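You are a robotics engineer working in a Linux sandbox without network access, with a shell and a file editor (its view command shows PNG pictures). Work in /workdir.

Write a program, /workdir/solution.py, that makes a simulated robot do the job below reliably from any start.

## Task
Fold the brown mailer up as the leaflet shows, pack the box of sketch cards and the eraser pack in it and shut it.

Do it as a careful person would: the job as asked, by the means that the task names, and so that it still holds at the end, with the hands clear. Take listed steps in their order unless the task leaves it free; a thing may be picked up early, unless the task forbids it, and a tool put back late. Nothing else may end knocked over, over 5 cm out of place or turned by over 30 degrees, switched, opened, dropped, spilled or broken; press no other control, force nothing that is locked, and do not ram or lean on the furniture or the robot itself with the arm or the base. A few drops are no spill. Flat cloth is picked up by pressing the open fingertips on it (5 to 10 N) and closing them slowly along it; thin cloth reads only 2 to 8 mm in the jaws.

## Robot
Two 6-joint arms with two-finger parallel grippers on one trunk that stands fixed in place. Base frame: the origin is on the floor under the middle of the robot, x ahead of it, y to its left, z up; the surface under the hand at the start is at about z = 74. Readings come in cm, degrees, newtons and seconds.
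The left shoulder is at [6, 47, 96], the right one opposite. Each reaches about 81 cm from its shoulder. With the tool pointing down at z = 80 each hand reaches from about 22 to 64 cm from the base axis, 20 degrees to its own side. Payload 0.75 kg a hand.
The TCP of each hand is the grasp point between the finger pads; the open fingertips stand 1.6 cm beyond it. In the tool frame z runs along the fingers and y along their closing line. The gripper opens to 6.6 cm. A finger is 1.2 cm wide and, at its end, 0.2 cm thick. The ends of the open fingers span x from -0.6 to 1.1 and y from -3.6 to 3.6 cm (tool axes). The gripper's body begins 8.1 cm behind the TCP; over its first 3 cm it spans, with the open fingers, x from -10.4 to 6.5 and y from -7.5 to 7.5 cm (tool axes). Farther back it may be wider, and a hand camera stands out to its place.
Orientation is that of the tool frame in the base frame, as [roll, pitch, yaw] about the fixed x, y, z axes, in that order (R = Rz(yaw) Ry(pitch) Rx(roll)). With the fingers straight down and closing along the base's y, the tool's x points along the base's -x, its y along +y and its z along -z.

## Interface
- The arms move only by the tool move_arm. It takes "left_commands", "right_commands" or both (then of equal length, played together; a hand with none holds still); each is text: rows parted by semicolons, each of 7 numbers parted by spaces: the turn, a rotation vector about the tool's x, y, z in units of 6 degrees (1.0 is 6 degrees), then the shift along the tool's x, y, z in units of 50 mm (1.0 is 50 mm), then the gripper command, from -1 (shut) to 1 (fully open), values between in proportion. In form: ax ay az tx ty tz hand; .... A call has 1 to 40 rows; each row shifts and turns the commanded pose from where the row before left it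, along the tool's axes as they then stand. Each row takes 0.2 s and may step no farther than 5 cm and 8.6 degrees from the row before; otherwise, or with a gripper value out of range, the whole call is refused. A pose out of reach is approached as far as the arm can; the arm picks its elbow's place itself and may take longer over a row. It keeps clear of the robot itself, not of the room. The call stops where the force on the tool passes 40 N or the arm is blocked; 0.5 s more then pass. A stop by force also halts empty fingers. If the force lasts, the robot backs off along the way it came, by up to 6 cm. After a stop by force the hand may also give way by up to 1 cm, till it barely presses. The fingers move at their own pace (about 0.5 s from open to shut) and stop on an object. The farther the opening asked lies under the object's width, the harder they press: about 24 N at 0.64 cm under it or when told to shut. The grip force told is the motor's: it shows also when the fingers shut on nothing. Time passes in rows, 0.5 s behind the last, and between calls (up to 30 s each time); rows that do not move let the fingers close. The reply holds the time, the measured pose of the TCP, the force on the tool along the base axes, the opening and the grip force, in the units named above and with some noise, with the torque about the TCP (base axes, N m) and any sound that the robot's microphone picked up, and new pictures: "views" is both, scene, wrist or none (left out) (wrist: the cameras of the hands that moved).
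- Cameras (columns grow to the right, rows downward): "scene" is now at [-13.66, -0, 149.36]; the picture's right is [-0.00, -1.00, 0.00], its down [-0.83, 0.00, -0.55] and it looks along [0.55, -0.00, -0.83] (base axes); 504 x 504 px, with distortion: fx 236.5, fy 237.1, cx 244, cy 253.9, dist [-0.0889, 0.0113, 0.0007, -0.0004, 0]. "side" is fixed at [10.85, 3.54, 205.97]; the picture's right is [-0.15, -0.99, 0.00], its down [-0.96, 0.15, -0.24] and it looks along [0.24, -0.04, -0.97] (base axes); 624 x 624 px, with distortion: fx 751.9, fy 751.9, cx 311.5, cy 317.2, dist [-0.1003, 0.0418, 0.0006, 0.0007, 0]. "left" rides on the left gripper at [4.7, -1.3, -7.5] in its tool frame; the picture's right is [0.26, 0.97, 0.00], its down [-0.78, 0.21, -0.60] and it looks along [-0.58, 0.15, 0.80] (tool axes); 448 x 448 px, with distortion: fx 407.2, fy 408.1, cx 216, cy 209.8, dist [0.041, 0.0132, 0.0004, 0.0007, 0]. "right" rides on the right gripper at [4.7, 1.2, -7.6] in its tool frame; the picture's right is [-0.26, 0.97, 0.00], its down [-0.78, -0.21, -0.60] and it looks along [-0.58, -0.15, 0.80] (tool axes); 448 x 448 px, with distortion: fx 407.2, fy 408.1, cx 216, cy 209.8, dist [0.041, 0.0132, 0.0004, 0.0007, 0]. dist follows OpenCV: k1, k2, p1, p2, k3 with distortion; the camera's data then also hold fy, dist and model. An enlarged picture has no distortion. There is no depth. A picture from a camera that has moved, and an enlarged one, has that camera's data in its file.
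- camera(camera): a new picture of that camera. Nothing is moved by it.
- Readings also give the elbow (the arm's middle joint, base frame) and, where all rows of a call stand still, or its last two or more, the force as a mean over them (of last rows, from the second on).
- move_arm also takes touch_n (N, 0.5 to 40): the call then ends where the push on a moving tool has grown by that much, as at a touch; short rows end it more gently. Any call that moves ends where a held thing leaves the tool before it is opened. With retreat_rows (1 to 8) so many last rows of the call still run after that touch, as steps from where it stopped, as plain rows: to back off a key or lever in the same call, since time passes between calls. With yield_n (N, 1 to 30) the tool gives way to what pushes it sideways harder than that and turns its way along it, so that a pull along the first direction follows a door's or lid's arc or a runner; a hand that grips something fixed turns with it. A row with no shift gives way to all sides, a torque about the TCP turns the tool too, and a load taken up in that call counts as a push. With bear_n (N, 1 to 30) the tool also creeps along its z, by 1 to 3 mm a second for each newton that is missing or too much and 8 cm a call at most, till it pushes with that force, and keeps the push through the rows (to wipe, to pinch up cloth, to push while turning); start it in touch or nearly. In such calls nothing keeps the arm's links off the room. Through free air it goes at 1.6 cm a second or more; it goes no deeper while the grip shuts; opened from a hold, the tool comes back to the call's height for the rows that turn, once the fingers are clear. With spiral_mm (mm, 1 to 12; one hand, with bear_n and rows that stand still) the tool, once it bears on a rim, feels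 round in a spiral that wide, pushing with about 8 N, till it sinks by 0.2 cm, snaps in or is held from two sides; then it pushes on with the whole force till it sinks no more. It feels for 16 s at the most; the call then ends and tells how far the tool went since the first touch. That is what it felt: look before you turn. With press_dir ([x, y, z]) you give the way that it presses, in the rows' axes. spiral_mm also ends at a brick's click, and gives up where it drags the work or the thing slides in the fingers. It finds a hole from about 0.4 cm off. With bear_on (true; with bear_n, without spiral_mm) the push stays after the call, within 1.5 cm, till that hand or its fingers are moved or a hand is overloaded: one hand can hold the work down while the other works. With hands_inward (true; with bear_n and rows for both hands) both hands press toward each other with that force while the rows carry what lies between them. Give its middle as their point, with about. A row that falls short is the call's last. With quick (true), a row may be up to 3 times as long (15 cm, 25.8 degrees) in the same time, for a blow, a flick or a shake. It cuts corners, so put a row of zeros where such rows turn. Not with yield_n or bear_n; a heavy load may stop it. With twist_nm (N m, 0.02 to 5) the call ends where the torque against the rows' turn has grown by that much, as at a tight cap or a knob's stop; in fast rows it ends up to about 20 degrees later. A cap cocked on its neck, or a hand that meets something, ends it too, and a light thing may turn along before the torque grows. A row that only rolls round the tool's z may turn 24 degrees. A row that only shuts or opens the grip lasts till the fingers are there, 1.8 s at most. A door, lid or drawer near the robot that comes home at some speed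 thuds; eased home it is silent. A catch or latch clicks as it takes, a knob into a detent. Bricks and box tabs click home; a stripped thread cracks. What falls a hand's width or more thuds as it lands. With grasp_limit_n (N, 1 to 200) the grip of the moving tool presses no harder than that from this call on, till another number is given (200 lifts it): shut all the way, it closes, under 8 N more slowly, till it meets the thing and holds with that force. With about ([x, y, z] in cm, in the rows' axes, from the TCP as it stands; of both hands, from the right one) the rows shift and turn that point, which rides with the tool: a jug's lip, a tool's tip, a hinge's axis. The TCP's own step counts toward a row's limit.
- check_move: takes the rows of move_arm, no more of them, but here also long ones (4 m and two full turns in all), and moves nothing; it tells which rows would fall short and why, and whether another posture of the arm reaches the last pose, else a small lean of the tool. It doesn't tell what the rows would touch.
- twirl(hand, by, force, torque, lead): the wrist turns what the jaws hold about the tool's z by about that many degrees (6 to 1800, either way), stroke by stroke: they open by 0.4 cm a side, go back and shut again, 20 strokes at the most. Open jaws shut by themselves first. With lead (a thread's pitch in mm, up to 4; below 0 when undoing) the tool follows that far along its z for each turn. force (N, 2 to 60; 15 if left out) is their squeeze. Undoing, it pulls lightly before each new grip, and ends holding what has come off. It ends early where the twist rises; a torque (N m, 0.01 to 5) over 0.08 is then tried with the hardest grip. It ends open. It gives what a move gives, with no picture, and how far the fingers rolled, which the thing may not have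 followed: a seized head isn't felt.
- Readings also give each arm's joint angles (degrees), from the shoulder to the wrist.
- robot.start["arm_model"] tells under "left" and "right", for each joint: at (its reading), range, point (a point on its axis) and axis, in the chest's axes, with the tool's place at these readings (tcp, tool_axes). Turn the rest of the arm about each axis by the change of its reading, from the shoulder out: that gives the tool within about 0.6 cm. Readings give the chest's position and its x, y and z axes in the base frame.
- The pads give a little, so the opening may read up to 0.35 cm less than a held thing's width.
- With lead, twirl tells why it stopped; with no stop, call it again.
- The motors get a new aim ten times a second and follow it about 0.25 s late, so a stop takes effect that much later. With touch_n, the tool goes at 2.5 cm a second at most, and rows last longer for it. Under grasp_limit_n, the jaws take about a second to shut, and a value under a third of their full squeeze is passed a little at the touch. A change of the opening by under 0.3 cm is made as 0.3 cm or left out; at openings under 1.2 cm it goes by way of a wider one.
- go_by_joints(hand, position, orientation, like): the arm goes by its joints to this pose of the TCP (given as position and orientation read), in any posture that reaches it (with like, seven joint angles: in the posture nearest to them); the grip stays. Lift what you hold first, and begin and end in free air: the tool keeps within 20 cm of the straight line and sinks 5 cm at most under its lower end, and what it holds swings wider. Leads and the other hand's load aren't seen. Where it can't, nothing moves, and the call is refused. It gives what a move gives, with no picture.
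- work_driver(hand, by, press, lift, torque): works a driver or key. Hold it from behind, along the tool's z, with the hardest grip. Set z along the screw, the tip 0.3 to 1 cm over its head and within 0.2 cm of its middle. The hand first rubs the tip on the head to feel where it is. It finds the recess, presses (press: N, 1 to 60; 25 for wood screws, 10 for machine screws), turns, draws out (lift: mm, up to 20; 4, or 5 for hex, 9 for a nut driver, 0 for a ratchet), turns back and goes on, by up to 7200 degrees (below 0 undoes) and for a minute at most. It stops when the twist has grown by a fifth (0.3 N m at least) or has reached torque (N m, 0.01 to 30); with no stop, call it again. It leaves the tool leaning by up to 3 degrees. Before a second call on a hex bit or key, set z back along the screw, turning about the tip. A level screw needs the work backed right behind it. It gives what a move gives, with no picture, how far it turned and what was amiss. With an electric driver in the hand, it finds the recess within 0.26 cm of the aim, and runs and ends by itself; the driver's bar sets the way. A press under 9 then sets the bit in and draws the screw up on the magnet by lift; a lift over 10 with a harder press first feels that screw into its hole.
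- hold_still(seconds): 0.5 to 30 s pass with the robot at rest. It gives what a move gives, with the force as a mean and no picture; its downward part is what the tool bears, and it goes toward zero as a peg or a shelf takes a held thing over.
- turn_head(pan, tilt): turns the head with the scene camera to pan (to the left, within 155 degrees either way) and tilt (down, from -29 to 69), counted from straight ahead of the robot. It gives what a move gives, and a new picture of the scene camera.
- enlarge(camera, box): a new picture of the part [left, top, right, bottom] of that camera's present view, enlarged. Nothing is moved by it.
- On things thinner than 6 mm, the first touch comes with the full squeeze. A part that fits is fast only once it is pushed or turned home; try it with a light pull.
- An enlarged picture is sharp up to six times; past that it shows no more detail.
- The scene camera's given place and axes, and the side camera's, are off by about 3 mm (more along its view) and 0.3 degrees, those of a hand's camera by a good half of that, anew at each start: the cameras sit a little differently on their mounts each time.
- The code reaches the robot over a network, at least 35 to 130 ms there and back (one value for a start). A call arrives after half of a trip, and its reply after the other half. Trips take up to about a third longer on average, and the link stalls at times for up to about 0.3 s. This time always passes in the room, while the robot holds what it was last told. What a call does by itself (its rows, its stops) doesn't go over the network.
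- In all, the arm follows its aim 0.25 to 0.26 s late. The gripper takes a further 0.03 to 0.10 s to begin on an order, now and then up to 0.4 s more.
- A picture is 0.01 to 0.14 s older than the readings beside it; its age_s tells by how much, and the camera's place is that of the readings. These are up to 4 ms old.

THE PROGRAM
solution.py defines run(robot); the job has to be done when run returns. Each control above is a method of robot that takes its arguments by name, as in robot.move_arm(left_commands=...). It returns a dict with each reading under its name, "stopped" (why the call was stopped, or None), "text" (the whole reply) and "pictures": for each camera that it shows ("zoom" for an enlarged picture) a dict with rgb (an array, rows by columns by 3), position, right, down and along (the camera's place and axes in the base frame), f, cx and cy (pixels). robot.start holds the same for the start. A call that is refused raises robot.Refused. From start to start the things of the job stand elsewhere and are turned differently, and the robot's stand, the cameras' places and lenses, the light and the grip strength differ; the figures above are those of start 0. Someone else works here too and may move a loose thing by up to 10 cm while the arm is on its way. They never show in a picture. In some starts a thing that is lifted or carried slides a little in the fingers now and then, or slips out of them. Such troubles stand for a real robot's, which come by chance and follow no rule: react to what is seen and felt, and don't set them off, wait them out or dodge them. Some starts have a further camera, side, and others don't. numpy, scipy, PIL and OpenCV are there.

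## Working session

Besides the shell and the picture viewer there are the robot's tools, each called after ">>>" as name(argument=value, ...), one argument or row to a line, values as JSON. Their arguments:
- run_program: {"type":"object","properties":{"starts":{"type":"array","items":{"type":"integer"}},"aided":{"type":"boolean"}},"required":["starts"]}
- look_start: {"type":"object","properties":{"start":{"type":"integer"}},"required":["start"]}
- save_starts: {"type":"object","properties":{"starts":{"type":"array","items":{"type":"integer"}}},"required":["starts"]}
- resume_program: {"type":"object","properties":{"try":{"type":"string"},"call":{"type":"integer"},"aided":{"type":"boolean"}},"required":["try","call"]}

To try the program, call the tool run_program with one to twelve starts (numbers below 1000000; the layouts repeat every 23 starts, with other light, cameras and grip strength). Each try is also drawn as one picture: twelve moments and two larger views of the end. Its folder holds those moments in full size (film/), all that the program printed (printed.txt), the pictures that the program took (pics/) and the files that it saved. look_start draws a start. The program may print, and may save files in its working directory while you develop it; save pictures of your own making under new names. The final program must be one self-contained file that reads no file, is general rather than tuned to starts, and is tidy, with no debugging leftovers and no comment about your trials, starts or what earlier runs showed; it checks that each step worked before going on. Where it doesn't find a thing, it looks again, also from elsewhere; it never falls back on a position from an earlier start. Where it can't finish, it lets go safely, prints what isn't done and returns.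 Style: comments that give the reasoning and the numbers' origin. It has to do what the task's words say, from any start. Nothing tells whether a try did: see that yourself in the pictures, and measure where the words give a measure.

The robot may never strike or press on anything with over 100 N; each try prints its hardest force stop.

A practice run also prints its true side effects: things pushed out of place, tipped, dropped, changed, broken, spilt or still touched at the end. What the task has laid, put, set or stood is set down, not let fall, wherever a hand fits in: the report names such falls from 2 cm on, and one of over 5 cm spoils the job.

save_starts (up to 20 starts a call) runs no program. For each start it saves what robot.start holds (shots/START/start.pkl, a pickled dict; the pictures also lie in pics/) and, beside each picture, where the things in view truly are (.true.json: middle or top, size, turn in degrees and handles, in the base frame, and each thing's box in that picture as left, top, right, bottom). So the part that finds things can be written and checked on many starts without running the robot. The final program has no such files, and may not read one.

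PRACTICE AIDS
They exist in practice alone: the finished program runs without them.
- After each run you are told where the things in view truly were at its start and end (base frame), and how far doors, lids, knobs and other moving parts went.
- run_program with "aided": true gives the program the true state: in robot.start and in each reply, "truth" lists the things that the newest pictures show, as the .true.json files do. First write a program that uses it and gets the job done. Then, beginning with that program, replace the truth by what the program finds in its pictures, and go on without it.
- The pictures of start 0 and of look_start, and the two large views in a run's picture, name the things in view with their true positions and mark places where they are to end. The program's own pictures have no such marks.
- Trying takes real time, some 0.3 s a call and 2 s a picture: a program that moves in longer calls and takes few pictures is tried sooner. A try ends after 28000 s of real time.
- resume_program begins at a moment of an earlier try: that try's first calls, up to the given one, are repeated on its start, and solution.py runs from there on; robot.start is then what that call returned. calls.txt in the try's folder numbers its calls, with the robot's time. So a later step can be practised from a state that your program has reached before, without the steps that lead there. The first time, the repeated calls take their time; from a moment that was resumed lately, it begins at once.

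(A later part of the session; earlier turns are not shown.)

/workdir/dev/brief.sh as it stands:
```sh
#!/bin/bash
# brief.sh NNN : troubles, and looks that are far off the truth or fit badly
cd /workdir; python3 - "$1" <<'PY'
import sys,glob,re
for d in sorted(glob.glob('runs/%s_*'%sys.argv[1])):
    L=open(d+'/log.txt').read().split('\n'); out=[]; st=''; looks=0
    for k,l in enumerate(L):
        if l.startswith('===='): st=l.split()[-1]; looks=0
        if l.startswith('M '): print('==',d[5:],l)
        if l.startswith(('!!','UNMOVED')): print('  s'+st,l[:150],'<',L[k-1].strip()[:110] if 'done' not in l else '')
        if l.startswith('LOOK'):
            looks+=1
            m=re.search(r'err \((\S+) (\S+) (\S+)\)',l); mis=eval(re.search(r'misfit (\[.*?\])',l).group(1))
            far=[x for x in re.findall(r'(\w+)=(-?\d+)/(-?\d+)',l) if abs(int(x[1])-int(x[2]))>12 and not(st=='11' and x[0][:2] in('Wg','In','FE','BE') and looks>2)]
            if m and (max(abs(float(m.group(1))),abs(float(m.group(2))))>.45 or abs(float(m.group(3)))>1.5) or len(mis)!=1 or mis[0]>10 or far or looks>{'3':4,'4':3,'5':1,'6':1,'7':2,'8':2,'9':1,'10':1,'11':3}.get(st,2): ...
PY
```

>>> run_program(
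  starts=[54,69,70,71,72,74,78,80],
  aided=true,
)

```text
start 54: the program ran to its end; ended at 929 s after 329 calls; force stops 0; side effects: none; picture: runs/082_start54/film.png
truly, at the start (base frame, cm): brown mailer middle [34.0, 1.2, 74.1], turned -102.0 degrees; box of sketch cards middle [45.2, -25.2, 74.9], turned 77.0 degrees; brown mailer inside top [34.4, 1.2, 74.3], turned -102.0 degrees; eraser pack middle [51.1, 20.3, 74.9], turned -157.0 degrees; brown mailer left outer wall middle [36.5, 13.0, 74.1], turned to -0.0 degrees (shut 90.0, open 0.0); brown mailer left front ear middle [28.2, 14.3, 74.1], turned to -0.0 degrees (shut 90.0, open 0.0); brown mailer left wall top middle [37.2, 15.9, 74.1], turned to 0.0 degrees (shut 90.0, open 0.0); brown mailer right wall top middle [30.9, -13.4, 74.1], turned to 0.0 degrees (shut 90.0, open 0.0); brown mailer right inner wall middle [30.3, -16.3, 74.1], turned to 0.0 degrees (shut 90.0, open 0.0); brown mailer left inner wall middle [37.8, 18.8, 74.1], turned to 0.0 degrees (shut 90.0, open 0.0); brown mailer right outer wall middle [31.5, -10.5, 74.1], turned to -0.0 degrees (shut 90.0, open 0.0); brown mailer right back ear middle [39.9, -11.9, 74.1], turned to 0.0 degrees (shut 90.0, open 0.0); brown mailer right front ear middle [23.4, -8.3, 74.1], turned to -0.0 degrees (shut 90.0, open 0.0); brown mailer left back ear middle [44.7, 10.8, 74.1], turned to 0.0 degrees (shut 90.0, open 0.0); brown mailer front wall middle [25.7, 3.0, 74.1], turned to 0.0 degrees (shut 90.0, open 0.0); brown mailer back wall middle [42.4, -0.6, 74.1], turned to -0.0 degrees (shut 90.0, open 0.0)
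truly, at the end (base frame, cm): brown mailer middle [48.0, -1.6, 74.1], turned -90.0 degrees; box of sketch cards middle [49.1, -4.4, 75.2], turned -179.0 degrees; eraser pack middle [47.9, 2.1, 75.2], turned 180.0 degrees; board clip middle [45.8, 39.5, 77.9], turned -90.0 degrees; stump cup middle [34.0, 46.0, 77.0], turned -80.0 degrees; drawing board middle [53.0, 43.5, 82.2], turned -90.0 degrees; brown mailer right wall top middle [48.1, -10.6, 79.5], turned to 87.1 degrees (shut 90.0, open 0.0); brown mailer right front ear middle [44.7, -10.7, 76.7], turned to 89.5 degrees (shut 90.0, open 0.0); board clip middle [45.8, 47.5, 77.9], turned -90.0 degrees; brown mailer left wall top middle [48.0, 7.4, 79.5], turned to 87.2 degrees (shut 90.0, open 0.0); brown mailer right outer wall middle [48.1, -11.0, 76.8], turned to 89.5 degrees (shut 90.0, open 0.0); brown mailer left front ear middle [44.7, 7.4, 76.7], turned to 89.5 degrees (shut 90.0, open 0.0); brown mailer right lid wing middle [48.1, -9.9, 77.3], turned to 88.8 degrees (shut 90.0, open 0.0); brown mailer right inner wall middle [48.1, -10.3, 76.9], turned to 92.2 degrees (shut 90.0, open 0.0); board holder middle [49.0, 43.5, 76.0], turned -90.0 degrees; brown mailer left outer wall middle [48.0, 7.7, 76.8], turned to 89.5 degrees (shut 90.0, open 0.0)
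truly, parts that move: brown mailer left outer wall turns from 90 (shut) to 0 (open) degrees: -0 at the start, -0 to 90.5 on the way, 89.5 at the end; brown mailer left front ear turns from 90 (shut) to 0 (open) degrees: -0 at the start, -46.3 to 172 on the way, 89.5 at the end; brown mailer left wall top turns from 90 (shut) to 0 (open) degrees: 0 at the start, 0 to 99.1 on the way, 87.2 at the end; brown mailer right wall top turns from 90 (shut) to 0 (open) degrees: 0 at the start, 0 to 98.5 on the way, 87.1 at the end; brown mailer right inner wall turns from 90 (shut) to 0 (open) degrees: 0 at the start, 0 to 114.9 on the way, 92.2 at the end; brown mailer left inner wall turns from 90 (shut) to 0 (open) degrees: 0 at the start, 0 to 118.1 on the way, 93.3 at the end; brown mailer right outer wall turns from 90 (shut) to 0 (open) degrees: -0 at the start, -0 to 90.5 on the way, 89.5 at the end; brown mailer right back ear turns from 90 (shut) to 0 (open) degrees: 0 at the start, -47.6 to 172 on the way, 89.5 at the end
Looking again, as the right hand did not get where it was meant to.
all done, t=929

start 69: the program ran to its end; ended at 894 s after 317 calls; force stops 0; side effects: none; picture: runs/082_start69/film.png
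truly, at the start (base frame, cm): brown mailer middle [31.8, -3.1, 74.1], turned -107.0 degrees; box of sketch cards middle [51.7, -25.3, 74.9], turned 31.0 degrees; brown mailer inside top [32.2, -3.2, 74.3], turned -107.0 degrees; eraser pack middle [53.6, 14.7, 74.9], turned -160.0 degrees; brown mailer left front ear middle [27.1, 10.4, 74.1], turned to -0.0 degrees (shut 90.0, open 0.0); brown mailer right outer wall middle [28.3, -14.6, 74.1], turned to -0.0 degrees (shut 90.0, open 0.0); brown mailer left outer wall middle [35.3, 8.4, 74.1], turned to -0.0 degrees (shut 90.0, open 0.0); brown mailer front wall middle [23.6, -0.7, 74.1], turned to 0.0 degrees (shut 90.0, open 0.0); brown mailer right back ear middle [36.5, -16.7, 74.1], turned to 0.0 degrees (shut 90.0, open 0.0); brown mailer right wall top middle [27.5, -17.5, 74.1], turned to 0.0 degrees (shut 90.0, open 0.0); brown mailer left wall top middle [36.1, 11.2, 74.1], turned to 0.0 degrees (shut 90.0, open 0.0); brown mailer right inner wall middle [26.6, -20.3, 74.1], turned to 0.0 degrees (shut 90.0, open 0.0); brown mailer left inner wall middle [37.0, 14.0, 74.1], turned to 0.0 degrees (shut 90.0, open 0.0); brown mailer back wall middle [40.0, -5.6, 74.1], turned to -0.0 degrees (shut 90.0, open 0.0); brown mailer right front ear middle [20.4, -11.8, 74.1], turned to -0.0 degrees (shut 90.0, open 0.0); brown mailer right lid wing middle [45.3, -17.8, 74.1], turned to 0.0 degrees (shut 90.0, open 0.0)
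truly, at the end (base frame, cm): brown mailer middle [48.2, -1.0, 74.1], turned -89.0 degrees; box of sketch cards middle [49.0, -3.5, 75.2], turned 1.0 degrees; eraser pack middle [48.1, 2.8, 75.2], turned 0.0 degrees; board clip middle [45.8, 34.5, 77.9], turned -90.0 degrees; stump cup middle [34.0, 41.0, 77.0], turned -80.0 degrees; drawing board middle [53.0, 38.5, 82.2], turned -90.0 degrees; board clip middle [45.8, 42.5, 77.9], turned -90.0 degrees; brown mailer right wall top middle [48.3, -10.0, 79.5], turned to 87.5 degrees (shut 90.0, open 0.0); board holder middle [49.0, 38.5, 76.0], turned -90.0 degrees; brown mailer right front ear middle [45.0, -10.1, 76.7], turned to 89.5 degrees (shut 90.0, open 0.0); brown mailer left wall top middle [48.1, 8.0, 79.5], turned to 87.6 degrees (shut 90.0, open 0.0); brown mailer left front ear middle [44.7, 8.0, 76.7], turned to 89.5 degrees (shut 90.0, open 0.0); brown mailer right outer wall middle [48.3, -10.3, 76.8], turned to 89.5 degrees (shut 90.0, open 0.0); brown mailer right lid wing middle [48.3, -9.2, 77.3], turned to 88.8 degrees (shut 90.0, open 0.0); brown mailer right inner wall middle [48.3, -9.6, 76.9], turned to 91.7 degrees (shut 90.0, open 0.0); brown mailer left outer wall middle [48.1, 8.4, 76.8], turned to 89.5 degrees (shut 90.0, open 0.0)
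truly, parts that move: brown mailer left front ear turns from 90 (shut) to 0 (open) degrees: -0 at the start, -46.3 to 172 on the way, 89.5 at the end; brown mailer right outer wall turns from 90 (shut) to 0 (open) degrees: -0 at the start, -0 to 90.6 on the way, 89.5 at the end; brown mailer left outer wall turns from 90 (shut) to 0 (open) degrees: -0 at the start, -0.3 to 90.5 on the way, 89.5 at the end; brown mailer front wall turns from 90 (shut) to 0 (open) degrees: 0 at the start, 0 to 154 on the way, 89.4 at the end; brown mailer right back ear turns from 90 (shut) to 0 (open) degrees: 0 at the start, -47.9 to 172 on the way, 89.5 at the end; brown mailer right wall top turns from 90 (shut) to 0 (open) degrees: 0 at the start, 0 to 99.3 on the way, 87.5 at the end; brown mailer left wall top turns from 90 (shut) to 0 (open) degrees: 0 at the start, 0 to 99 on the way, 87.6 at the end; brown mailer right inner wall turns from 90 (shut) to 0 (open) degrees: 0 at the start, 0 to 109.1 on the way, 91.7 at the end
all done, t=894

start 70: the program ran to its end; ended at 965 s after 342 calls; force stops 0; side effects: none; picture: runs/082_start70/film.png
truly, at the start (base frame, cm): brown mailer middle [39.2, -14.4, 74.1], turned -89.0 degrees; box of sketch cards middle [54.5, -30.6, 74.9], turned 164.0 degrees; brown mailer inside top [39.6, -14.4, 74.3], turned -89.0 degrees; eraser pack middle [55.5, 4.5, 74.9], turned -156.0 degrees; brown mailer right outer wall middle [39.5, -26.4, 74.1], turned to -0.0 degrees (shut 90.0, open 0.0); brown mailer right front ear middle [31.1, -26.2, 74.1], turned to -0.0 degrees (shut 90.0, open 0.0); brown mailer right wall top middle [39.6, -29.4, 74.1], turned to 0.0 degrees (shut 90.0, open 0.0); brown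 mailer right inner wall middle [39.7, -32.3, 74.1], turned to 0.0 degrees (shut 90.0, open 0.0); brown mailer front wall middle [30.7, -14.6, 74.1], turned to 0.0 degrees (shut 90.0, open 0.0); brown mailer left front ear middle [30.5, -3.1, 74.1], turned to -0.0 degrees (shut 90.0, open 0.0); brown mailer right back ear middle [48.0, -25.8, 74.1], turned to 0.0 degrees (shut 90.0, open 0.0); brown mailer left wall top middle [38.9, 0.6, 74.1], turned to 0.0 degrees (shut 90.0, open 0.0); brown mailer left outer wall middle [38.9, -2.4, 74.1], turned to -0.0 degrees (shut 90.0, open 0.0); brown mailer left inner wall middle [38.8, 3.5, 74.1], turned to 0.0 degrees (shut 90.0, open 0.0); brown mailer back wall middle [47.8, -14.2, 74.1], turned to -0.0 degrees (shut 90.0, open 0.0); brown mailer right lid wing middle [56.6, -24.1, 74.1], turned to 0.0 degrees (shut 90.0, open 0.0)
truly, at the end (base frame, cm): brown mailer middle [48.1, -2.1, 74.1], turned -89.0 degrees; box of sketch cards middle [48.8, -4.8, 75.2], turned -179.0 degrees; brown mailer inside top [48.5, -2.1, 74.3], turned -89.0 degrees; eraser pack middle [47.9, 1.6, 75.2], turned -180.0 degrees; stump cup middle [34.0, 36.0, 77.0], turned -80.0 degrees; board clip middle [45.8, 29.5, 77.9], turned -90.0 degrees; drawing board middle [53.0, 33.5, 82.2], turned -90.0 degrees; board clip middle [45.8, 37.5, 77.9], turned -90.0 degrees; board holder middle [49.0, 33.5, 76.0], turned -90.0 degrees; brown mailer right wall top middle [48.2, -11.2, 79.5], turned to 87.7 degrees (shut 90.0, open 0.0); brown mailer right front ear middle [44.9, -11.2, 76.7], turned to 89.5 degrees (shut 90.0, open 0.0); brown mailer left wall top middle [48.0, 6.9, 79.5], turned to 80.7 degrees (shut 90.0, open 0.0); brown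 mailer right outer wall middle [48.2, -11.5, 76.8], turned to 89.5 degrees (shut 90.0, open 0.0); brown mailer right lid wing middle [48.2, -10.4, 77.3], turned to 88.8 degrees (shut 90.0, open 0.0); brown mailer right inner wall middle [48.2, -10.8, 76.9], turned to 91.5 degrees (shut 90.0, open 0.0); brown mailer left front ear middle [44.7, 6.8, 76.7], turned to 89.6 degrees (shut 90.0, open 0.0)
truly, parts that move: brown mailer right outer wall turns from 90 (shut) to 0 (open) degrees: -0 at the start, -0 to 90.6 on the way, 89.5 at the end; brown mailer right front ear turns from 90 (shut) to 0 (open) degrees: -0 at the start, -45.4 to 172 on the way, 89.5 at the end; brown mailer right wall top turns from 90 (shut) to 0 (open) degrees: 0 at the start, 0 to 99.1 on the way, 87.7 at the end; brown mailer right inner wall turns from 90 (shut) to 0 (open) degrees: 0 at the start, 0 to 105.9 on the way, 91.5 at the end; brown mailer front wall turns from 90 (shut) to 0 (open) degrees: 0 at the start, 0 to 153.3 on the way, 89.4 at the end; brown mailer left front ear turns from 90 (shut) to 0 (open) degrees: -0 at the start, -46.4 to 172 on the way, 89.6 at the end; brown mailer right back ear turns from 90 (shut) to 0 (open) degrees: 0 at the start, -47.6 to 172 on the way, 89.5 at the end; brown mailer left wall top turns from 90 (shut) to 0 (open) degrees: 0 at the start, 0 to 99 on the way, 80.7 at the end
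Looking again, as the box of sketch cards is not where it was seen.
all done, t=965

start 71: the program ran to its end; ended at 948 s after 333 calls; force stops 0; side effects: none; picture: runs/082_start71/film.png
truly, at the start (base frame, cm): brown mailer middle [36.1, 1.2, 74.1], turned -97.0 degrees; box of sketch cards middle [46.7, -21.0, 74.9], turned 114.0 degrees; brown mailer inside top [36.5, 1.1, 74.3], turned -97.0 degrees; eraser pack middle [49.8, 29.0, 74.9], turned 160.0 degrees; brown mailer left front ear middle [29.1, 13.7, 74.1], turned to -0.0 degrees (shut 90.0, open 0.0); brown mailer left outer wall middle [37.5, 13.1, 74.1], turned to -0.0 degrees (shut 90.0, open 0.0); brown mailer left wall top middle [37.9, 16.1, 74.1], turned to 0.0 degrees (shut 90.0, open 0.0); brown mailer left inner wall middle [38.2, 19.0, 74.1], turned to 0.0 degrees (shut 90.0, open 0.0); brown mailer right wall top middle [34.3, -13.7, 74.1], turned to 0.0 degrees (shut 90.0, open 0.0); brown mailer right outer wall middle [34.7, -10.7, 74.1], turned to -0.0 degrees (shut 90.0, open 0.0); brown mailer right inner wall middle [34.0, -16.6, 74.1], turned to 0.0 degrees (shut 90.0, open 0.0); brown mailer front wall middle [27.6, 2.2, 74.1], turned to 0.0 degrees (shut 90.0, open 0.0); brown mailer left back ear middle [45.8, 11.7, 74.1], turned to 0.0 degrees (shut 90.0, open 0.0); brown mailer right front ear middle [26.3, -9.3, 74.1], turned to -0.0 degrees (shut 90.0, open 0.0); brown mailer right back ear middle [43.1, -11.3, 74.1], turned to 0.0 degrees (shut 90.0, open 0.0); brown mailer back wall middle [44.6, 0.2, 74.1], turned to -0.0 degrees (shut 90.0, open 0.0)
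truly, at the end (base frame, cm): brown mailer middle [48.7, -1.6, 74.1], turned -90.0 degrees; box of sketch cards middle [49.2, -4.4, 75.2], turned -179.0 degrees; brown mailer inside top [49.1, -1.6, 74.3], turned -90.0 degrees; eraser pack middle [48.3, 2.0, 75.2], turned 0.0 degrees; board clip middle [45.8, 44.5, 77.9], turned -90.0 degrees; brown mailer right wall top middle [48.7, -10.7, 79.5], turned to 87.5 degrees (shut 90.0, open 0.0); brown mailer right front ear middle [45.4, -10.7, 76.7], turned to 89.5 degrees (shut 90.0, open 0.0); brown mailer left wall top middle [48.6, 7.4, 79.5], turned to 87.5 degrees (shut 90.0, open 0.0); stump cup middle [34.0, 51.0, 77.0], turned -80.0 degrees; brown mailer right outer wall middle [48.7, -11.0, 76.8], turned to 89.5 degrees (shut 90.0, open 0.0); drawing board middle [53.0, 48.5, 82.2], turned -90.0 degrees; brown mailer right lid wing middle [48.7, -9.9, 77.3], turned to 88.8 degrees (shut 90.0, open 0.0); brown mailer right inner wall middle [48.7, -10.3, 76.9], turned to 91.7 degrees (shut 90.0, open 0.0); brown mailer left front ear middle [45.3, 7.3, 76.7], turned to 89.5 degrees (shut 90.0, open 0.0); brown mailer left outer wall middle [48.6, 7.7, 76.8], turned to 89.5 degrees (shut 90.0, open 0.0); brown mailer left lid wing middle [48.6, 6.6, 77.3], turned to 88.7 degrees (shut 90.0, open 0.0)
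truly, parts that move: brown mailer left front ear turns from 90 (shut) to 0 (open) degrees: -0 at the start, -46.1 to 172 on the way, 89.5 at the end; brown mailer left outer wall turns from 90 (shut) to 0 (open) degrees: -0 at the start, -0 to 90.6 on the way, 89.5 at the end; brown mailer left wall top turns from 90 (shut) to 0 (open) degrees: 0 at the start, 0 to 97.9 on the way, 87.5 at the end; brown mailer left inner wall turns from 90 (shut) to 0 (open) degrees: 0 at the start, 0 to 110.9 on the way, 91.8 at the end; brown mailer right wall top turns from 90 (shut) to 0 (open) degrees: 0 at the start, 0 to 99.4 on the way, 87.5 at the end; brown mailer right outer wall turns from 90 (shut) to 0 (open) degrees: -0 at the start, -0 to 90.5 on the way, 89.5 at the end; brown mailer right inner wall turns from 90 (shut) to 0 (open) degrees: 0 at the start, 0 to 110.9 on the way, 91.7 at the end; brown mailer front wall turns from 90 (shut) to 0 (open) degrees: 0 at the start, 0 to 153.8 on the way, 89.4 at the end
Looking again, as the eraser pack is not where it was seen.
all done, t=948

start 72: the program ran to its end; ended at 936 s after 324 calls; force stops 0; side effects: none; picture: runs/082_start72/film.png
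truly, at the start (base frame, cm): brown mailer middle [33.2, -1.1, 74.1], turned -122.0 degrees; box of sketch cards middle [35.2, -29.3, 74.9], turned -79.0 degrees; brown mailer inside top [33.5, -1.3, 74.3], turned -122.0 degrees; eraser pack middle [54.3, 23.3, 74.9], turned -133.0 degrees; brown mailer left wall top middle [41.1, 11.6, 74.1], turned to 0.0 degrees (shut 90.0, open 0.0); brown mailer left inner wall middle [42.6, 14.1, 74.1], turned to 0.0 degrees (shut 90.0, open 0.0); brown mailer left outer wall middle [39.5, 9.1, 74.1], turned to -0.0 degrees (shut 90.0, open 0.0); brown mailer left front ear middle [32.1, 13.2, 74.1], turned to -0.0 degrees (shut 90.0, open 0.0); brown mailer right back ear middle [34.3, -15.4, 74.1], turned to 0.0 degrees (shut 90.0, open 0.0); brown mailer left back ear middle [46.5, 4.3, 74.1], turned to 0.0 degrees (shut 90.0, open 0.0); brown mailer right lid wing middle [42.4, -18.7, 74.1], turned to 0.0 degrees (shut 90.0, open 0.0); brown mailer back wall middle [40.5, -5.6, 74.1], turned to -0.0 degrees (shut 90.0, open 0.0); brown mailer lid middle [47.6, -10.0, 74.1], turned to -0.0 degrees (shut 90.0, open 0.0); brown mailer right outer wall middle [26.9, -11.3, 74.1], turned to -0.0 degrees (shut 90.0, open 0.0); brown mailer right wall top middle [25.3, -13.9, 74.1], turned to 0.0 degrees (shut 90.0, open 0.0); brown mailer front wall middle [26.0, 3.4, 74.1], turned to 0.0 degrees (shut 90.0, open 0.0)
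truly, at the end (base frame, cm): brown mailer middle [48.0, -1.7, 74.1], turned -91.0 degrees; box of sketch cards middle [48.4, -4.3, 75.2], turned -1.0 degrees; brown mailer inside top [48.4, -1.7, 74.3], turned -91.0 degrees; eraser pack middle [48.0, 2.0, 75.2], turned 178.0 degrees; board clip middle [45.8, 39.5, 77.9], turned -90.0 degrees; stump cup middle [34.0, 46.0, 77.0], turned -80.0 degrees; drawing board middle [53.0, 43.5, 82.2], turned -90.0 degrees; brown mailer right wall top middle [47.9, -10.7, 79.5], turned to 80.1 degrees (shut 90.0, open 0.0); brown mailer right front ear middle [44.6, -10.6, 76.7], turned to 89.5 degrees (shut 90.0, open 0.0); board clip middle [45.8, 47.5, 77.9], turned -90.0 degrees; brown mailer left wall top middle [48.2, 7.3, 79.5], turned to 81.0 degrees (shut 90.0, open 0.0); brown mailer right outer wall middle [47.9, -11.0, 76.8], turned to 89.6 degrees (shut 90.0, open 0.0); brown mailer left front ear middle [44.8, 7.4, 76.7], turned to 90.0 degrees (shut 90.0, open 0.0); brown mailer right lid wing middle [47.9, -9.9, 77.3], turned to 88.8 degrees (shut 90.0, open 0.0); brown mailer right inner wall middle [47.9, -10.3, 77.0], turned to 99.0 degrees (shut 90.0, open 0.0); board holder middle [49.0, 43.5, 76.0], turned -90.0 degrees
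truly, parts that move: brown mailer left wall top turns from 90 (shut) to 0 (open) degrees: 0 at the start, 0 to 97.5 on the way, 81 at the end; brown mailer left inner wall turns from 90 (shut) to 0 (open) degrees: 0 at the start, 0 to 110.9 on the way, 99.3 at the end; brown mailer left outer wall turns from 90 (shut) to 0 (open) degrees: -0 at the start, -0 to 90.8 on the way, 90.5 at the end; brown mailer left front ear turns from 90 (shut) to 0 (open) degrees: -0 at the start, -45.6 to 172 on the way, 90 at the end; brown mailer right back ear turns from 90 (shut) to 0 (open) degrees: 0 at the start, -47.7 to 172 on the way, 89.5 at the end; brown mailer left back ear turns from 90 (shut) to 0 (open) degrees: 0 at the start, -47.4 to 172 on the way, 90 at the end; brown mailer right lid wing turns from 90 (shut) to 0 (open) degrees: 0 at the start, -4.3 to 88.8 on the way, 88.8 at the end; brown mailer back wall turns from 90 (shut) to 0 (open) degrees: -0 at the start, -0 to 153.5 on the way, 90.8 at the end
all done, t=935

start 74: the program ran to its end; ended at 931 s after 323 calls; force stops 0; side effects: none; picture: runs/082_start74/film.png
truly, at the start (base frame, cm): brown mailer middle [37.5, 9.1, 74.1], turned -109.0 degrees; box of sketch cards middle [52.5, -27.2, 74.9], turned 132.0 degrees; brown mailer inside top [37.9, 8.9, 74.3], turned -109.0 degrees; eraser pack middle [61.3, 29.7, 74.9], turned 168.0 degrees; brown mailer left inner wall middle [43.4, 26.0, 74.1], turned to 0.0 degrees (shut 90.0, open 0.0); brown mailer left wall top middle [42.4, 23.2, 74.1], turned to 0.0 degrees (shut 90.0, open 0.0); brown mailer left front ear middle [33.3, 22.8, 74.1], turned to -0.0 degrees (shut 90.0, open 0.0); brown mailer left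 outer wall middle [41.4, 20.4, 74.1], turned to -0.0 degrees (shut 90.0, open 0.0); board clip middle [45.8, 44.5, 77.9], turned -90.0 degrees; brown mailer left back ear middle [49.2, 17.3, 74.1], turned to 0.0 degrees (shut 90.0, open 0.0); drawing board middle [53.0, 48.5, 82.2], turned -90.0 degrees; brown mailer front wall middle [29.4, 11.9, 74.1], turned to 0.0 degrees (shut 90.0, open 0.0); brown mailer right inner wall middle [31.6, -7.9, 74.1], turned to 0.0 degrees (shut 90.0, open 0.0); brown mailer right wall top middle [32.6, -5.1, 74.1], turned to 0.0 degrees (shut 90.0, open 0.0); brown mailer right outer wall middle [33.6, -2.3, 74.1], turned to -0.0 degrees (shut 90.0, open 0.0); stump cup middle [34.0, 51.0, 77.0], turned -80.0 degrees
truly, at the end (base frame, cm): brown mailer middle [48.5, -1.4, 74.1], turned -88.0 degrees; box of sketch cards middle [49.3, -4.1, 75.2], turned -177.0 degrees; brown mailer inside top [48.9, -1.4, 74.3], turned -88.0 degrees; eraser pack middle [48.2, 2.2, 75.2], turned 2.0 degrees; board clip middle [45.8, 44.5, 77.9], turned -90.0 degrees; brown mailer right wall top middle [48.9, -10.5, 79.5], turned to 87.3 degrees (shut 90.0, open 0.0); brown mailer right front ear middle [45.5, -10.6, 76.7], turned to 89.5 degrees (shut 90.0, open 0.0); brown mailer left wall top middle [48.1, 7.6, 79.5], turned to 87.9 degrees (shut 90.0, open 0.0); stump cup middle [34.0, 51.0, 77.0], turned -80.0 degrees; brown mailer left front ear middle [44.8, 7.4, 76.7], turned to 89.5 degrees (shut 90.0, open 0.0); drawing board middle [53.0, 48.5, 82.2], turned -90.0 degrees; brown mailer right outer wall middle [48.9, -10.8, 76.8], turned to 89.5 degrees (shut 90.0, open 0.0); brown mailer right lid wing middle [48.8, -9.7, 77.3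], turned to 88.8 degrees (shut 90.0, open 0.0); brown mailer right inner wall middle [48.8, -10.1, 76.9], turned to 91.9 degrees (shut 90.0, open 0.0); brown mailer left outer wall middle [48.1, 7.9, 76.8], turned to 89.5 degrees (shut 90.0, open 0.0); brown mailer left lid wing middle [48.2, 6.8, 77.3], turned to 88.4 degrees (shut 90.0, open 0.0)
truly, parts that move: brown mailer left inner wall turns from 90 (shut) to 0 (open) degrees: 0 at the start, 0 to 111.3 on the way, 91.7 at the end; brown mailer left wall top turns from 90 (shut) to 0 (open) degrees: 0 at the start, 0 to 99.3 on the way, 87.9 at the end; brown mailer left front ear turns from 90 (shut) to 0 (open) degrees: -0 at the start, -46 to 172 on the way, 89.5 at the end; brown mailer left outer wall turns from 90 (shut) to 0 (open) degrees: -0 at the start, -0 to 90.5 on the way, 89.5 at the end; brown mailer left back ear turns from 90 (shut) to 0 (open) degrees: 0 at the start, -46.9 to 172 on the way, 89.5 at the end; brown mailer front wall turns from 90 (shut) to 0 (open) degrees: 0 at the start, 0 to 153.7 on the way, 89.4 at the end; brown mailer right inner wall turns from 90 (shut) to 0 (open) degrees: 0 at the start, 0 to 114 on the way, 91.9 at the end; brown mailer right wall top turns from 90 (shut) to 0 (open) degrees: 0 at the start, 0 to 99.3 on the way, 87.3 at the end
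all done, t=931

start 78: the program ran to its end; ended at 1017 s after 353 calls; force stops 0; side effects: none; picture: runs/082_start78/film.png
truly, at the start (base frame, cm): brown mailer middle [31.5, -7.0, 74.1], turned -78.0 degrees; box of sketch cards middle [50.6, -29.5, 74.9], turned 93.0 degrees; brown mailer inside top [31.9, -7.0, 74.3], turned -78.0 degrees; eraser pack middle [53.9, 19.8, 74.9], turned -167.0 degrees; easel base middle [40.5, 65.0, 75.0], turned -90.0 degrees; pencil ledge middle [26.5, 63.0, 75.1], turned -90.0 degrees; easel side middle [47.5, 85.5, 82.1], turned -90.0 degrees; brown mailer right inner wall middle [35.2, -24.6, 74.1], turned to 0.0 degrees (shut 90.0, open 0.0); brown mailer right wall top middle [34.6, -21.7, 74.1], turned to 0.0 degrees (shut 90.0, open 0.0); cross rail middle [37.5, 89.5, 76.2], turned -90.0 degrees; cross rail middle [32.5, 89.5, 76.2], turned -90.0 degrees; brown mailer right outer wall middle [34.0, -18.8, 74.1], turned to -0.0 degrees (shut 90.0, open 0.0); brown mailer right front ear middle [25.7, -20.1, 74.1], turned to -0.0 degrees (shut 90.0, open 0.0); board clip middle [45.8, 42.5, 77.9], turned -90.0 degrees; slotted rack middle [42.5, 89.5, 74.9], turned -90.0 degrees; brown mailer right back ear middle [42.2, -16.7, 74.1], turned to 0.0 degrees (shut 90.0, open 0.0)
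truly, at the end (base frame, cm): brown mailer middle [48.3, -1.4, 74.1], turned -91.0 degrees; box of sketch cards middle [48.5, -4.2, 75.2], turned 178.0 degrees; brown mailer inside top [48.7, -1.4, 74.3], turned -91.0 degrees; eraser pack middle [47.7, 2.2, 75.2], turned 179.0 degrees; board clip middle [45.8, 34.5, 77.9], turned -90.0 degrees; stump cup middle [34.0, 41.0, 77.0], turned -80.0 degrees; drawing board middle [53.0, 38.5, 82.2], turned -90.0 degrees; board clip middle [45.8, 42.5, 77.9], turned -90.0 degrees; brown mailer right wall top middle [48.2, -10.4, 79.5], turned to 80.5 degrees (shut 90.0, open 0.0); brown mailer right front ear middle [44.8, -10.4, 76.7], turned to 89.5 degrees (shut 90.0, open 0.0); board holder middle [49.0, 38.5, 76.0], turned -90.0 degrees; brown mailer left wall top middle [48.4, 7.6, 79.5], turned to 80.8 degrees (shut 90.0, open 0.0); brown mailer right outer wall middle [48.2, -10.8, 76.8], turned to 89.5 degrees (shut 90.0, open 0.0); brown mailer right lid wing middle [48.2, -9.7, 77.3], turned to 88.8 degrees (shut 90.0, open 0.0); brown mailer right inner wall middle [48.2, -10.1, 77.0], turned to 98.7 degrees (shut 90.0, open 0.0); brown mailer left front ear middle [45.1, 7.6, 76.7], turned to 89.5 degrees (shut 90.0, open 0.0)
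truly, parts that move: brown mailer right inner wall turns from 90 (shut) to 0 (open) degrees: 0 at the start, 0 to 111 on the way, 98.7 at the end; brown mailer right wall top turns from 90 (shut) to 0 (open) degrees: 0 at the start, 0 to 98.9 on the way, 80.5 at the end; brown mailer right outer wall turns from 90 (shut) to 0 (open) degrees: -0 at the start, -0.2 to 90.6 on the way, 89.5 at the end; brown mailer right front ear turns from 90 (shut) to 0 (open) degrees: -0 at the start, -45.8 to 172 on the way, 89.5 at the end; brown mailer right back ear turns from 90 (shut) to 0 (open) degrees: 0 at the start, -47.2 to 172 on the way, 89.5 at the end; brown mailer left inner wall turns from 90 (shut) to 0 (open) degrees: 0 at the start, 0 to 109.8 on the way, 98.7 at the end; brown mailer left wall top turns from 90 (shut) to 0 (open) degrees: 0 at the start, 0 to 98.9 on the way, 80.8 at the end; brown mailer left outer wall turns from 90 (shut) to 0 (open) degrees: -0 at the start, -0 to 90.6 on the way, 89.6 at the end
Looking again, as the eraser pack did not go in.
all done, t=1017

start 80: the program ran to its end; ended at 800 s after 278 calls; force stops 0; side effects: none; picture: runs/082_start80/film.png
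truly, at the start (base frame, cm): brown mailer middle [36.6, -5.9, 74.1], turned -82.0 degrees; box of sketch cards middle [54.8, -19.6, 74.9], turned 155.0 degrees; brown mailer inside top [37.0, -5.8, 74.3], turned -82.0 degrees; eraser pack middle [55.1, 31.8, 74.9], turned -24.0 degrees; brown mailer left inner wall middle [33.9, 11.9, 74.1], turned to 0.0 degrees (shut 90.0, open 0.0); brown mailer left wall top middle [34.4, 9.0, 74.1], turned to 0.0 degrees (shut 90.0, open 0.0); brown mailer left back ear middle [43.2, 6.8, 74.1], turned to 0.0 degrees (shut 90.0, open 0.0); brown mailer left outer wall middle [34.8, 6.0, 74.1], turned to -0.0 degrees (shut 90.0, open 0.0); brown mailer right wall top middle [38.8, -20.7, 74.1], turned to 0.0 degrees (shut 90.0, open 0.0); brown mailer right outer wall middle [38.3, -17.7, 74.1], turned to -0.0 degrees (shut 90.0, open 0.0); brown mailer right inner wall middle [39.2, -23.6, 74.1], turned to 0.0 degrees (shut 90.0, open 0.0); brown mailer left lid wing middle [52.0, 6.7, 74.1], turned to 0.0 degrees (shut 90.0, open 0.0); brown mailer left front ear middle [26.5, 4.3, 74.1], turned to -0.0 degrees (shut 90.0, open 0.0); brown mailer right front ear middle [29.9, -18.6, 74.1], turned to -0.0 degrees (shut 90.0, open 0.0); brown mailer right back ear middle [46.6, -16.1, 74.1], turned to 0.0 degrees (shut 90.0, open 0.0); brown mailer back wall middle [45.0, -4.6, 74.1], turned to -0.0 degrees (shut 90.0, open 0.0)
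truly, at the end (base frame, cm): brown mailer middle [39.5, -1.3, 74.1], turned -92.0 degrees; box of sketch cards middle [49.6, -37.9, 74.9], turned 156.0 degrees; brown mailer inside top [39.9, -1.3, 74.3], turned -92.0 degrees; eraser pack middle [26.6, 33.3, 74.9], turned 80.0 degrees; brown mailer right lid wing middle [48.2, -11.7, 84.9], turned to 0.0 degrees (shut 90.0, open 0.0); brown mailer left lid wing middle [48.9, 8.5, 84.9], turned to -1.2 degrees (shut 90.0, open 0.0); brown mailer right inner wall middle [38.9, -19.2, 74.2], turned to -0.0 degrees (shut 90.0, open 0.0); brown mailer right front ear middle [35.6, -10.0, 76.9], turned to 93.5 degrees (shut 90.0, open 0.0); brown mailer left inner wall middle [40.1, 16.6, 74.2], turned to -0.0 degrees (shut 90.0, open 0.0); brown mailer right wall top middle [39.0, -16.3, 74.2], turned to 0.2 degrees (shut 90.0, open 0.0); brown mailer tuck flap middle [50.7, -1.7, 92.5], turned to -0.0 degrees (shut 90.0, open 0.0); brown mailer left front ear middle [36.2, 7.7, 76.9], turned to 91.9 degrees (shut 90.0, open 0.0); brown mailer left wall top middle [40.0, 13.7, 74.2], turned to 1.1 degrees (shut 90.0, open 0.0); board clip middle [45.8, 44.5, 77.9], turned -90.0 degrees; brown mailer right outer wall middle [39.1, -13.3, 74.2], turned to 0.3 degrees (shut 90.0, open 0.0); brown mailer right back ear middle [46.4, -13.0, 76.4], turned to -16.5 degrees (shut 90.0, open 0.0)
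truly, parts that move: brown mailer left inner wall turns from 90 (shut) to 0 (open) degrees: 0 at the start, 0 to 0 on the way, -0 at the end; brown mailer left wall top turns from 90 (shut) to 0 (open) degrees: 0 at the start, 0 to 1.3 on the way, 1.1 at the end; brown mailer left back ear turns from 90 (shut) to 0 (open) degrees: 0 at the start, -46 to 151.3 on the way, 80.7 at the end; brown mailer left outer wall turns from 90 (shut) to 0 (open) degrees: -0 at the start, -0 to 0.3 on the way, 0 at the end; brown mailer right wall top turns from 90 (shut) to 0 (open) degrees: 0 at the start, 0 to 0.3 on the way, 0.2 at the end; brown mailer right outer wall turns from 90 (shut) to 0 (open) degrees: -0 at the start, -0 to 1.3 on the way, 0.3 at the end; brown mailer right inner wall turns from 90 (shut) to 0 (open) degrees: 0 at the start, 0 to 0 on the way, -0 at the end; brown mailer left lid wing turns from 90 (shut) to 0 (open) degrees: 0 at the start, -1.3 to 0 on the way, -1.2 at the end
Looking again, as the right hand did not get where it was meant to.
Looking again, as the right hand did not get where it was meant to.
Looking again, as the right hand did not get where it was meant to.
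Looking again, as the right hand did not get where it was meant to.
Looking again, as the right hand did not get where it was meant to.
Looking again, as the right hand did not get where it was meant to.
Looking again, as the right hand did not get where it was meant to.
NOT DONE: a step did not work in 7 tries
```

```bash
cd /workdir && dev/brief.sh 082 | cut -c1-230
```

```text
== 082_start54 M (34.12 1.26 -11.7) easel 43.6 33.8 leaflet 64.0 table 22.4
  s8 !! Looking again, as the right hand did not get where it was meant to. < #212 come:934<lift_side | l -6.4 2.2 6.5 lag 0.4 0.3 -0.2 F 1 -0 1 o3.60 | r -2.0 -20.5 4.1 lag -1.2 0.0 -0.5 
  s8 LOOK #251 t696 (39.47 -0.28 -1.7) err (-0.13 0.05 -0.0) tilt 0 misfit [0.0] Rml=84/76 Our=89 Inr=94/100
  s11 !! all done, t=929 < 
== 082_start69 M (31.79 -3.27 -17.1) easel 43.6 28.6 leaflet 64.4 table 22.4
  s11 !! all done, t=894 < 
== 082_start70 M (39.58 -13.75 1.9) easel 43.2 24.6 leaflet 67.2 table 22.4
  s1 !! Looking again, as the box of sketch cards is not where it was seen. < >> taken
  s11 !! all done, t=965 < 
== 082_start71 M (35.39 1.20 -7.1) easel 43.2 39.0 leaflet 63.6 table 22.0
  s10 !! Looking again, as the eraser pack is not where it was seen. < >> taken
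  s10 LOOK #289 t786 (39.64 -0.35 -0.2) err (-0.15 0.05 0.1) tilt 0 misfit [0.1] 
  s11 !! all done, t=948 < 
== 082_start72 M (33.00 -0.92 -31.3) easel 42.8 34.2 leaflet 67.2 table 22.0
  s11 !! all done, t=935 < 
== 082_start74 M (37.23 9.05 -19.1) easel 43.2 39.0 leaflet 66.8 table 22.0
  s11 LOOK #306 t862 (47.75 -1.50 1.5) err (-0.20 0.02 0.4) tilt 0 misfit [0.1] lid=30 tuck=66/48 Wgl=78 Wgr=80/77
  s11 !! all done, t=931 < 
== 082_start78 M (31.30 -7.14 11.6) easel 43.2 28.6 leaflet 64.8 table 22.0
  s3 UNMOVED? true (32.97 -6.09 0.7) taken (32.57 -5.65 0.2) < #68 come:934<hold | l -1.1 1.7 0.8 lag 0.1 -0.3 0.6 F -1 6 2 o6.60
  s10 !! Looking again, as the eraser pack did not go in. < #274 pack:1792<pack_item | l -2.1 17.0 1.8 lag 0.1 0.0 0.2 F 0 -0 0 o3.87
  s10 LOOK #293 t820 (40.00 -6.05 1.5) err (-0.17 0.02 -0.3) tilt 0 misfit [0.1] 
  s10 LOOK #309 t858 (40.00 -6.05 1.4) err (-0.17 0.02 -0.4) tilt 0 misfit [0.1] 
  s11 !! all done, t=1017 < 
== 082_start80 M (37.06 -6.00 8.3) easel 44.0 38.6 leaflet 66.4 table 22.8
  s6 !! Looking again, as the right hand did not get where it was meant to. < #178 fold_ear:1474<fold_ears | r 14.2 -12.9 1.2 lag -1.2 1.1 -1.2 F -8 -10 15 o4.21
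  s6 !! Looking again, as the right hand did not get where it was meant to. < #193 fold_ear:1474<fold_ears | r 14.3 -12.7 1.2 lag -1.2 0.9 -1.1 F -7 -9 13 o4.26
  s6 LOOK #203 t582 (40.01 -0.47 -3.4) err (-0.12 -0.03 -0.0) tilt 0 misfit [0.7] FEr=96 BEr=-18
  s6 !! Looking again, as the right hand did not get where it was meant to. < #208 fold_ear:1474<fold_ears | r 14.2 -12.7 1.2 lag -1.1 1.0 -1.2 F -8 -8 13 o4.30
  s6 LOOK #218 t625 (39.93 -0.57 -3.4) err (-0.16 -0.02 -0.2) tilt 0 misfit [0.7] FEr=94 BEr=-18
  s6 !! Looking again, as the right hand did not get where it was meant to. < #223 fold_ear:1474<fold_ears | r 14.3 -12.6 1.2 lag -1.1 0.9 -1.2 F -8 -9 12 o4.26
  s6 LOOK #233 t669 (39.91 -0.82 -2.9) err (-0.11 -0.02 -0.1) tilt 0 misfit [0.9] FEr=94 BEr=-18
  s6 !! Looking again, as the right hand did not get where it was meant to. < #238 fold_ear:1474<fold_ears | r 14.1 -12.7 1.2 lag -1.0 0.9 -1.1 F -7 -8 12 o4.28
  s6 LOOK #248 t712 (39.90 -1.04 -2.5) err (-0.10 -0.07 -0.1) tilt 0 misfit [0.9] FEr=95 BEr=-17
  s6 !! Looking again, as the right hand did not get where it was meant to. < #253 fold_ear:1474<fold_ears | r 14.2 -12.7 1.2 lag -1.1 0.9 -1.2 F -9 -9 13 o4.32
  s6 LOOK #263 t756 (39.83 -1.21 -2.2) err (-0.13 -0.06 0.0) tilt 0 misfit [0.4] FEr=95 BEr=-17
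  s6 !! Looking again, as the right hand did not get where it was meant to. < #268 fold_ear:1474<fold_ears | r 14.1 -12.7 1.1 lag -1.1 0.9 -1.1 F -8 -8 12 o4.23
  s6 LOOK #278 t800 (39.92 -1.47 -2.1) err (-0.11 -0.01 0.0) tilt 0 misfit [0.3] FEr=95 BEr=-17
  s6 !! NOT DONE: a step did not work in 7 tries < LOOK #278 t800 (39.92 -1.47 -2.1) err (-0.11 -0.01 0.0) tilt 0 misfit [0.3] FEr=95 BEr=-17
```

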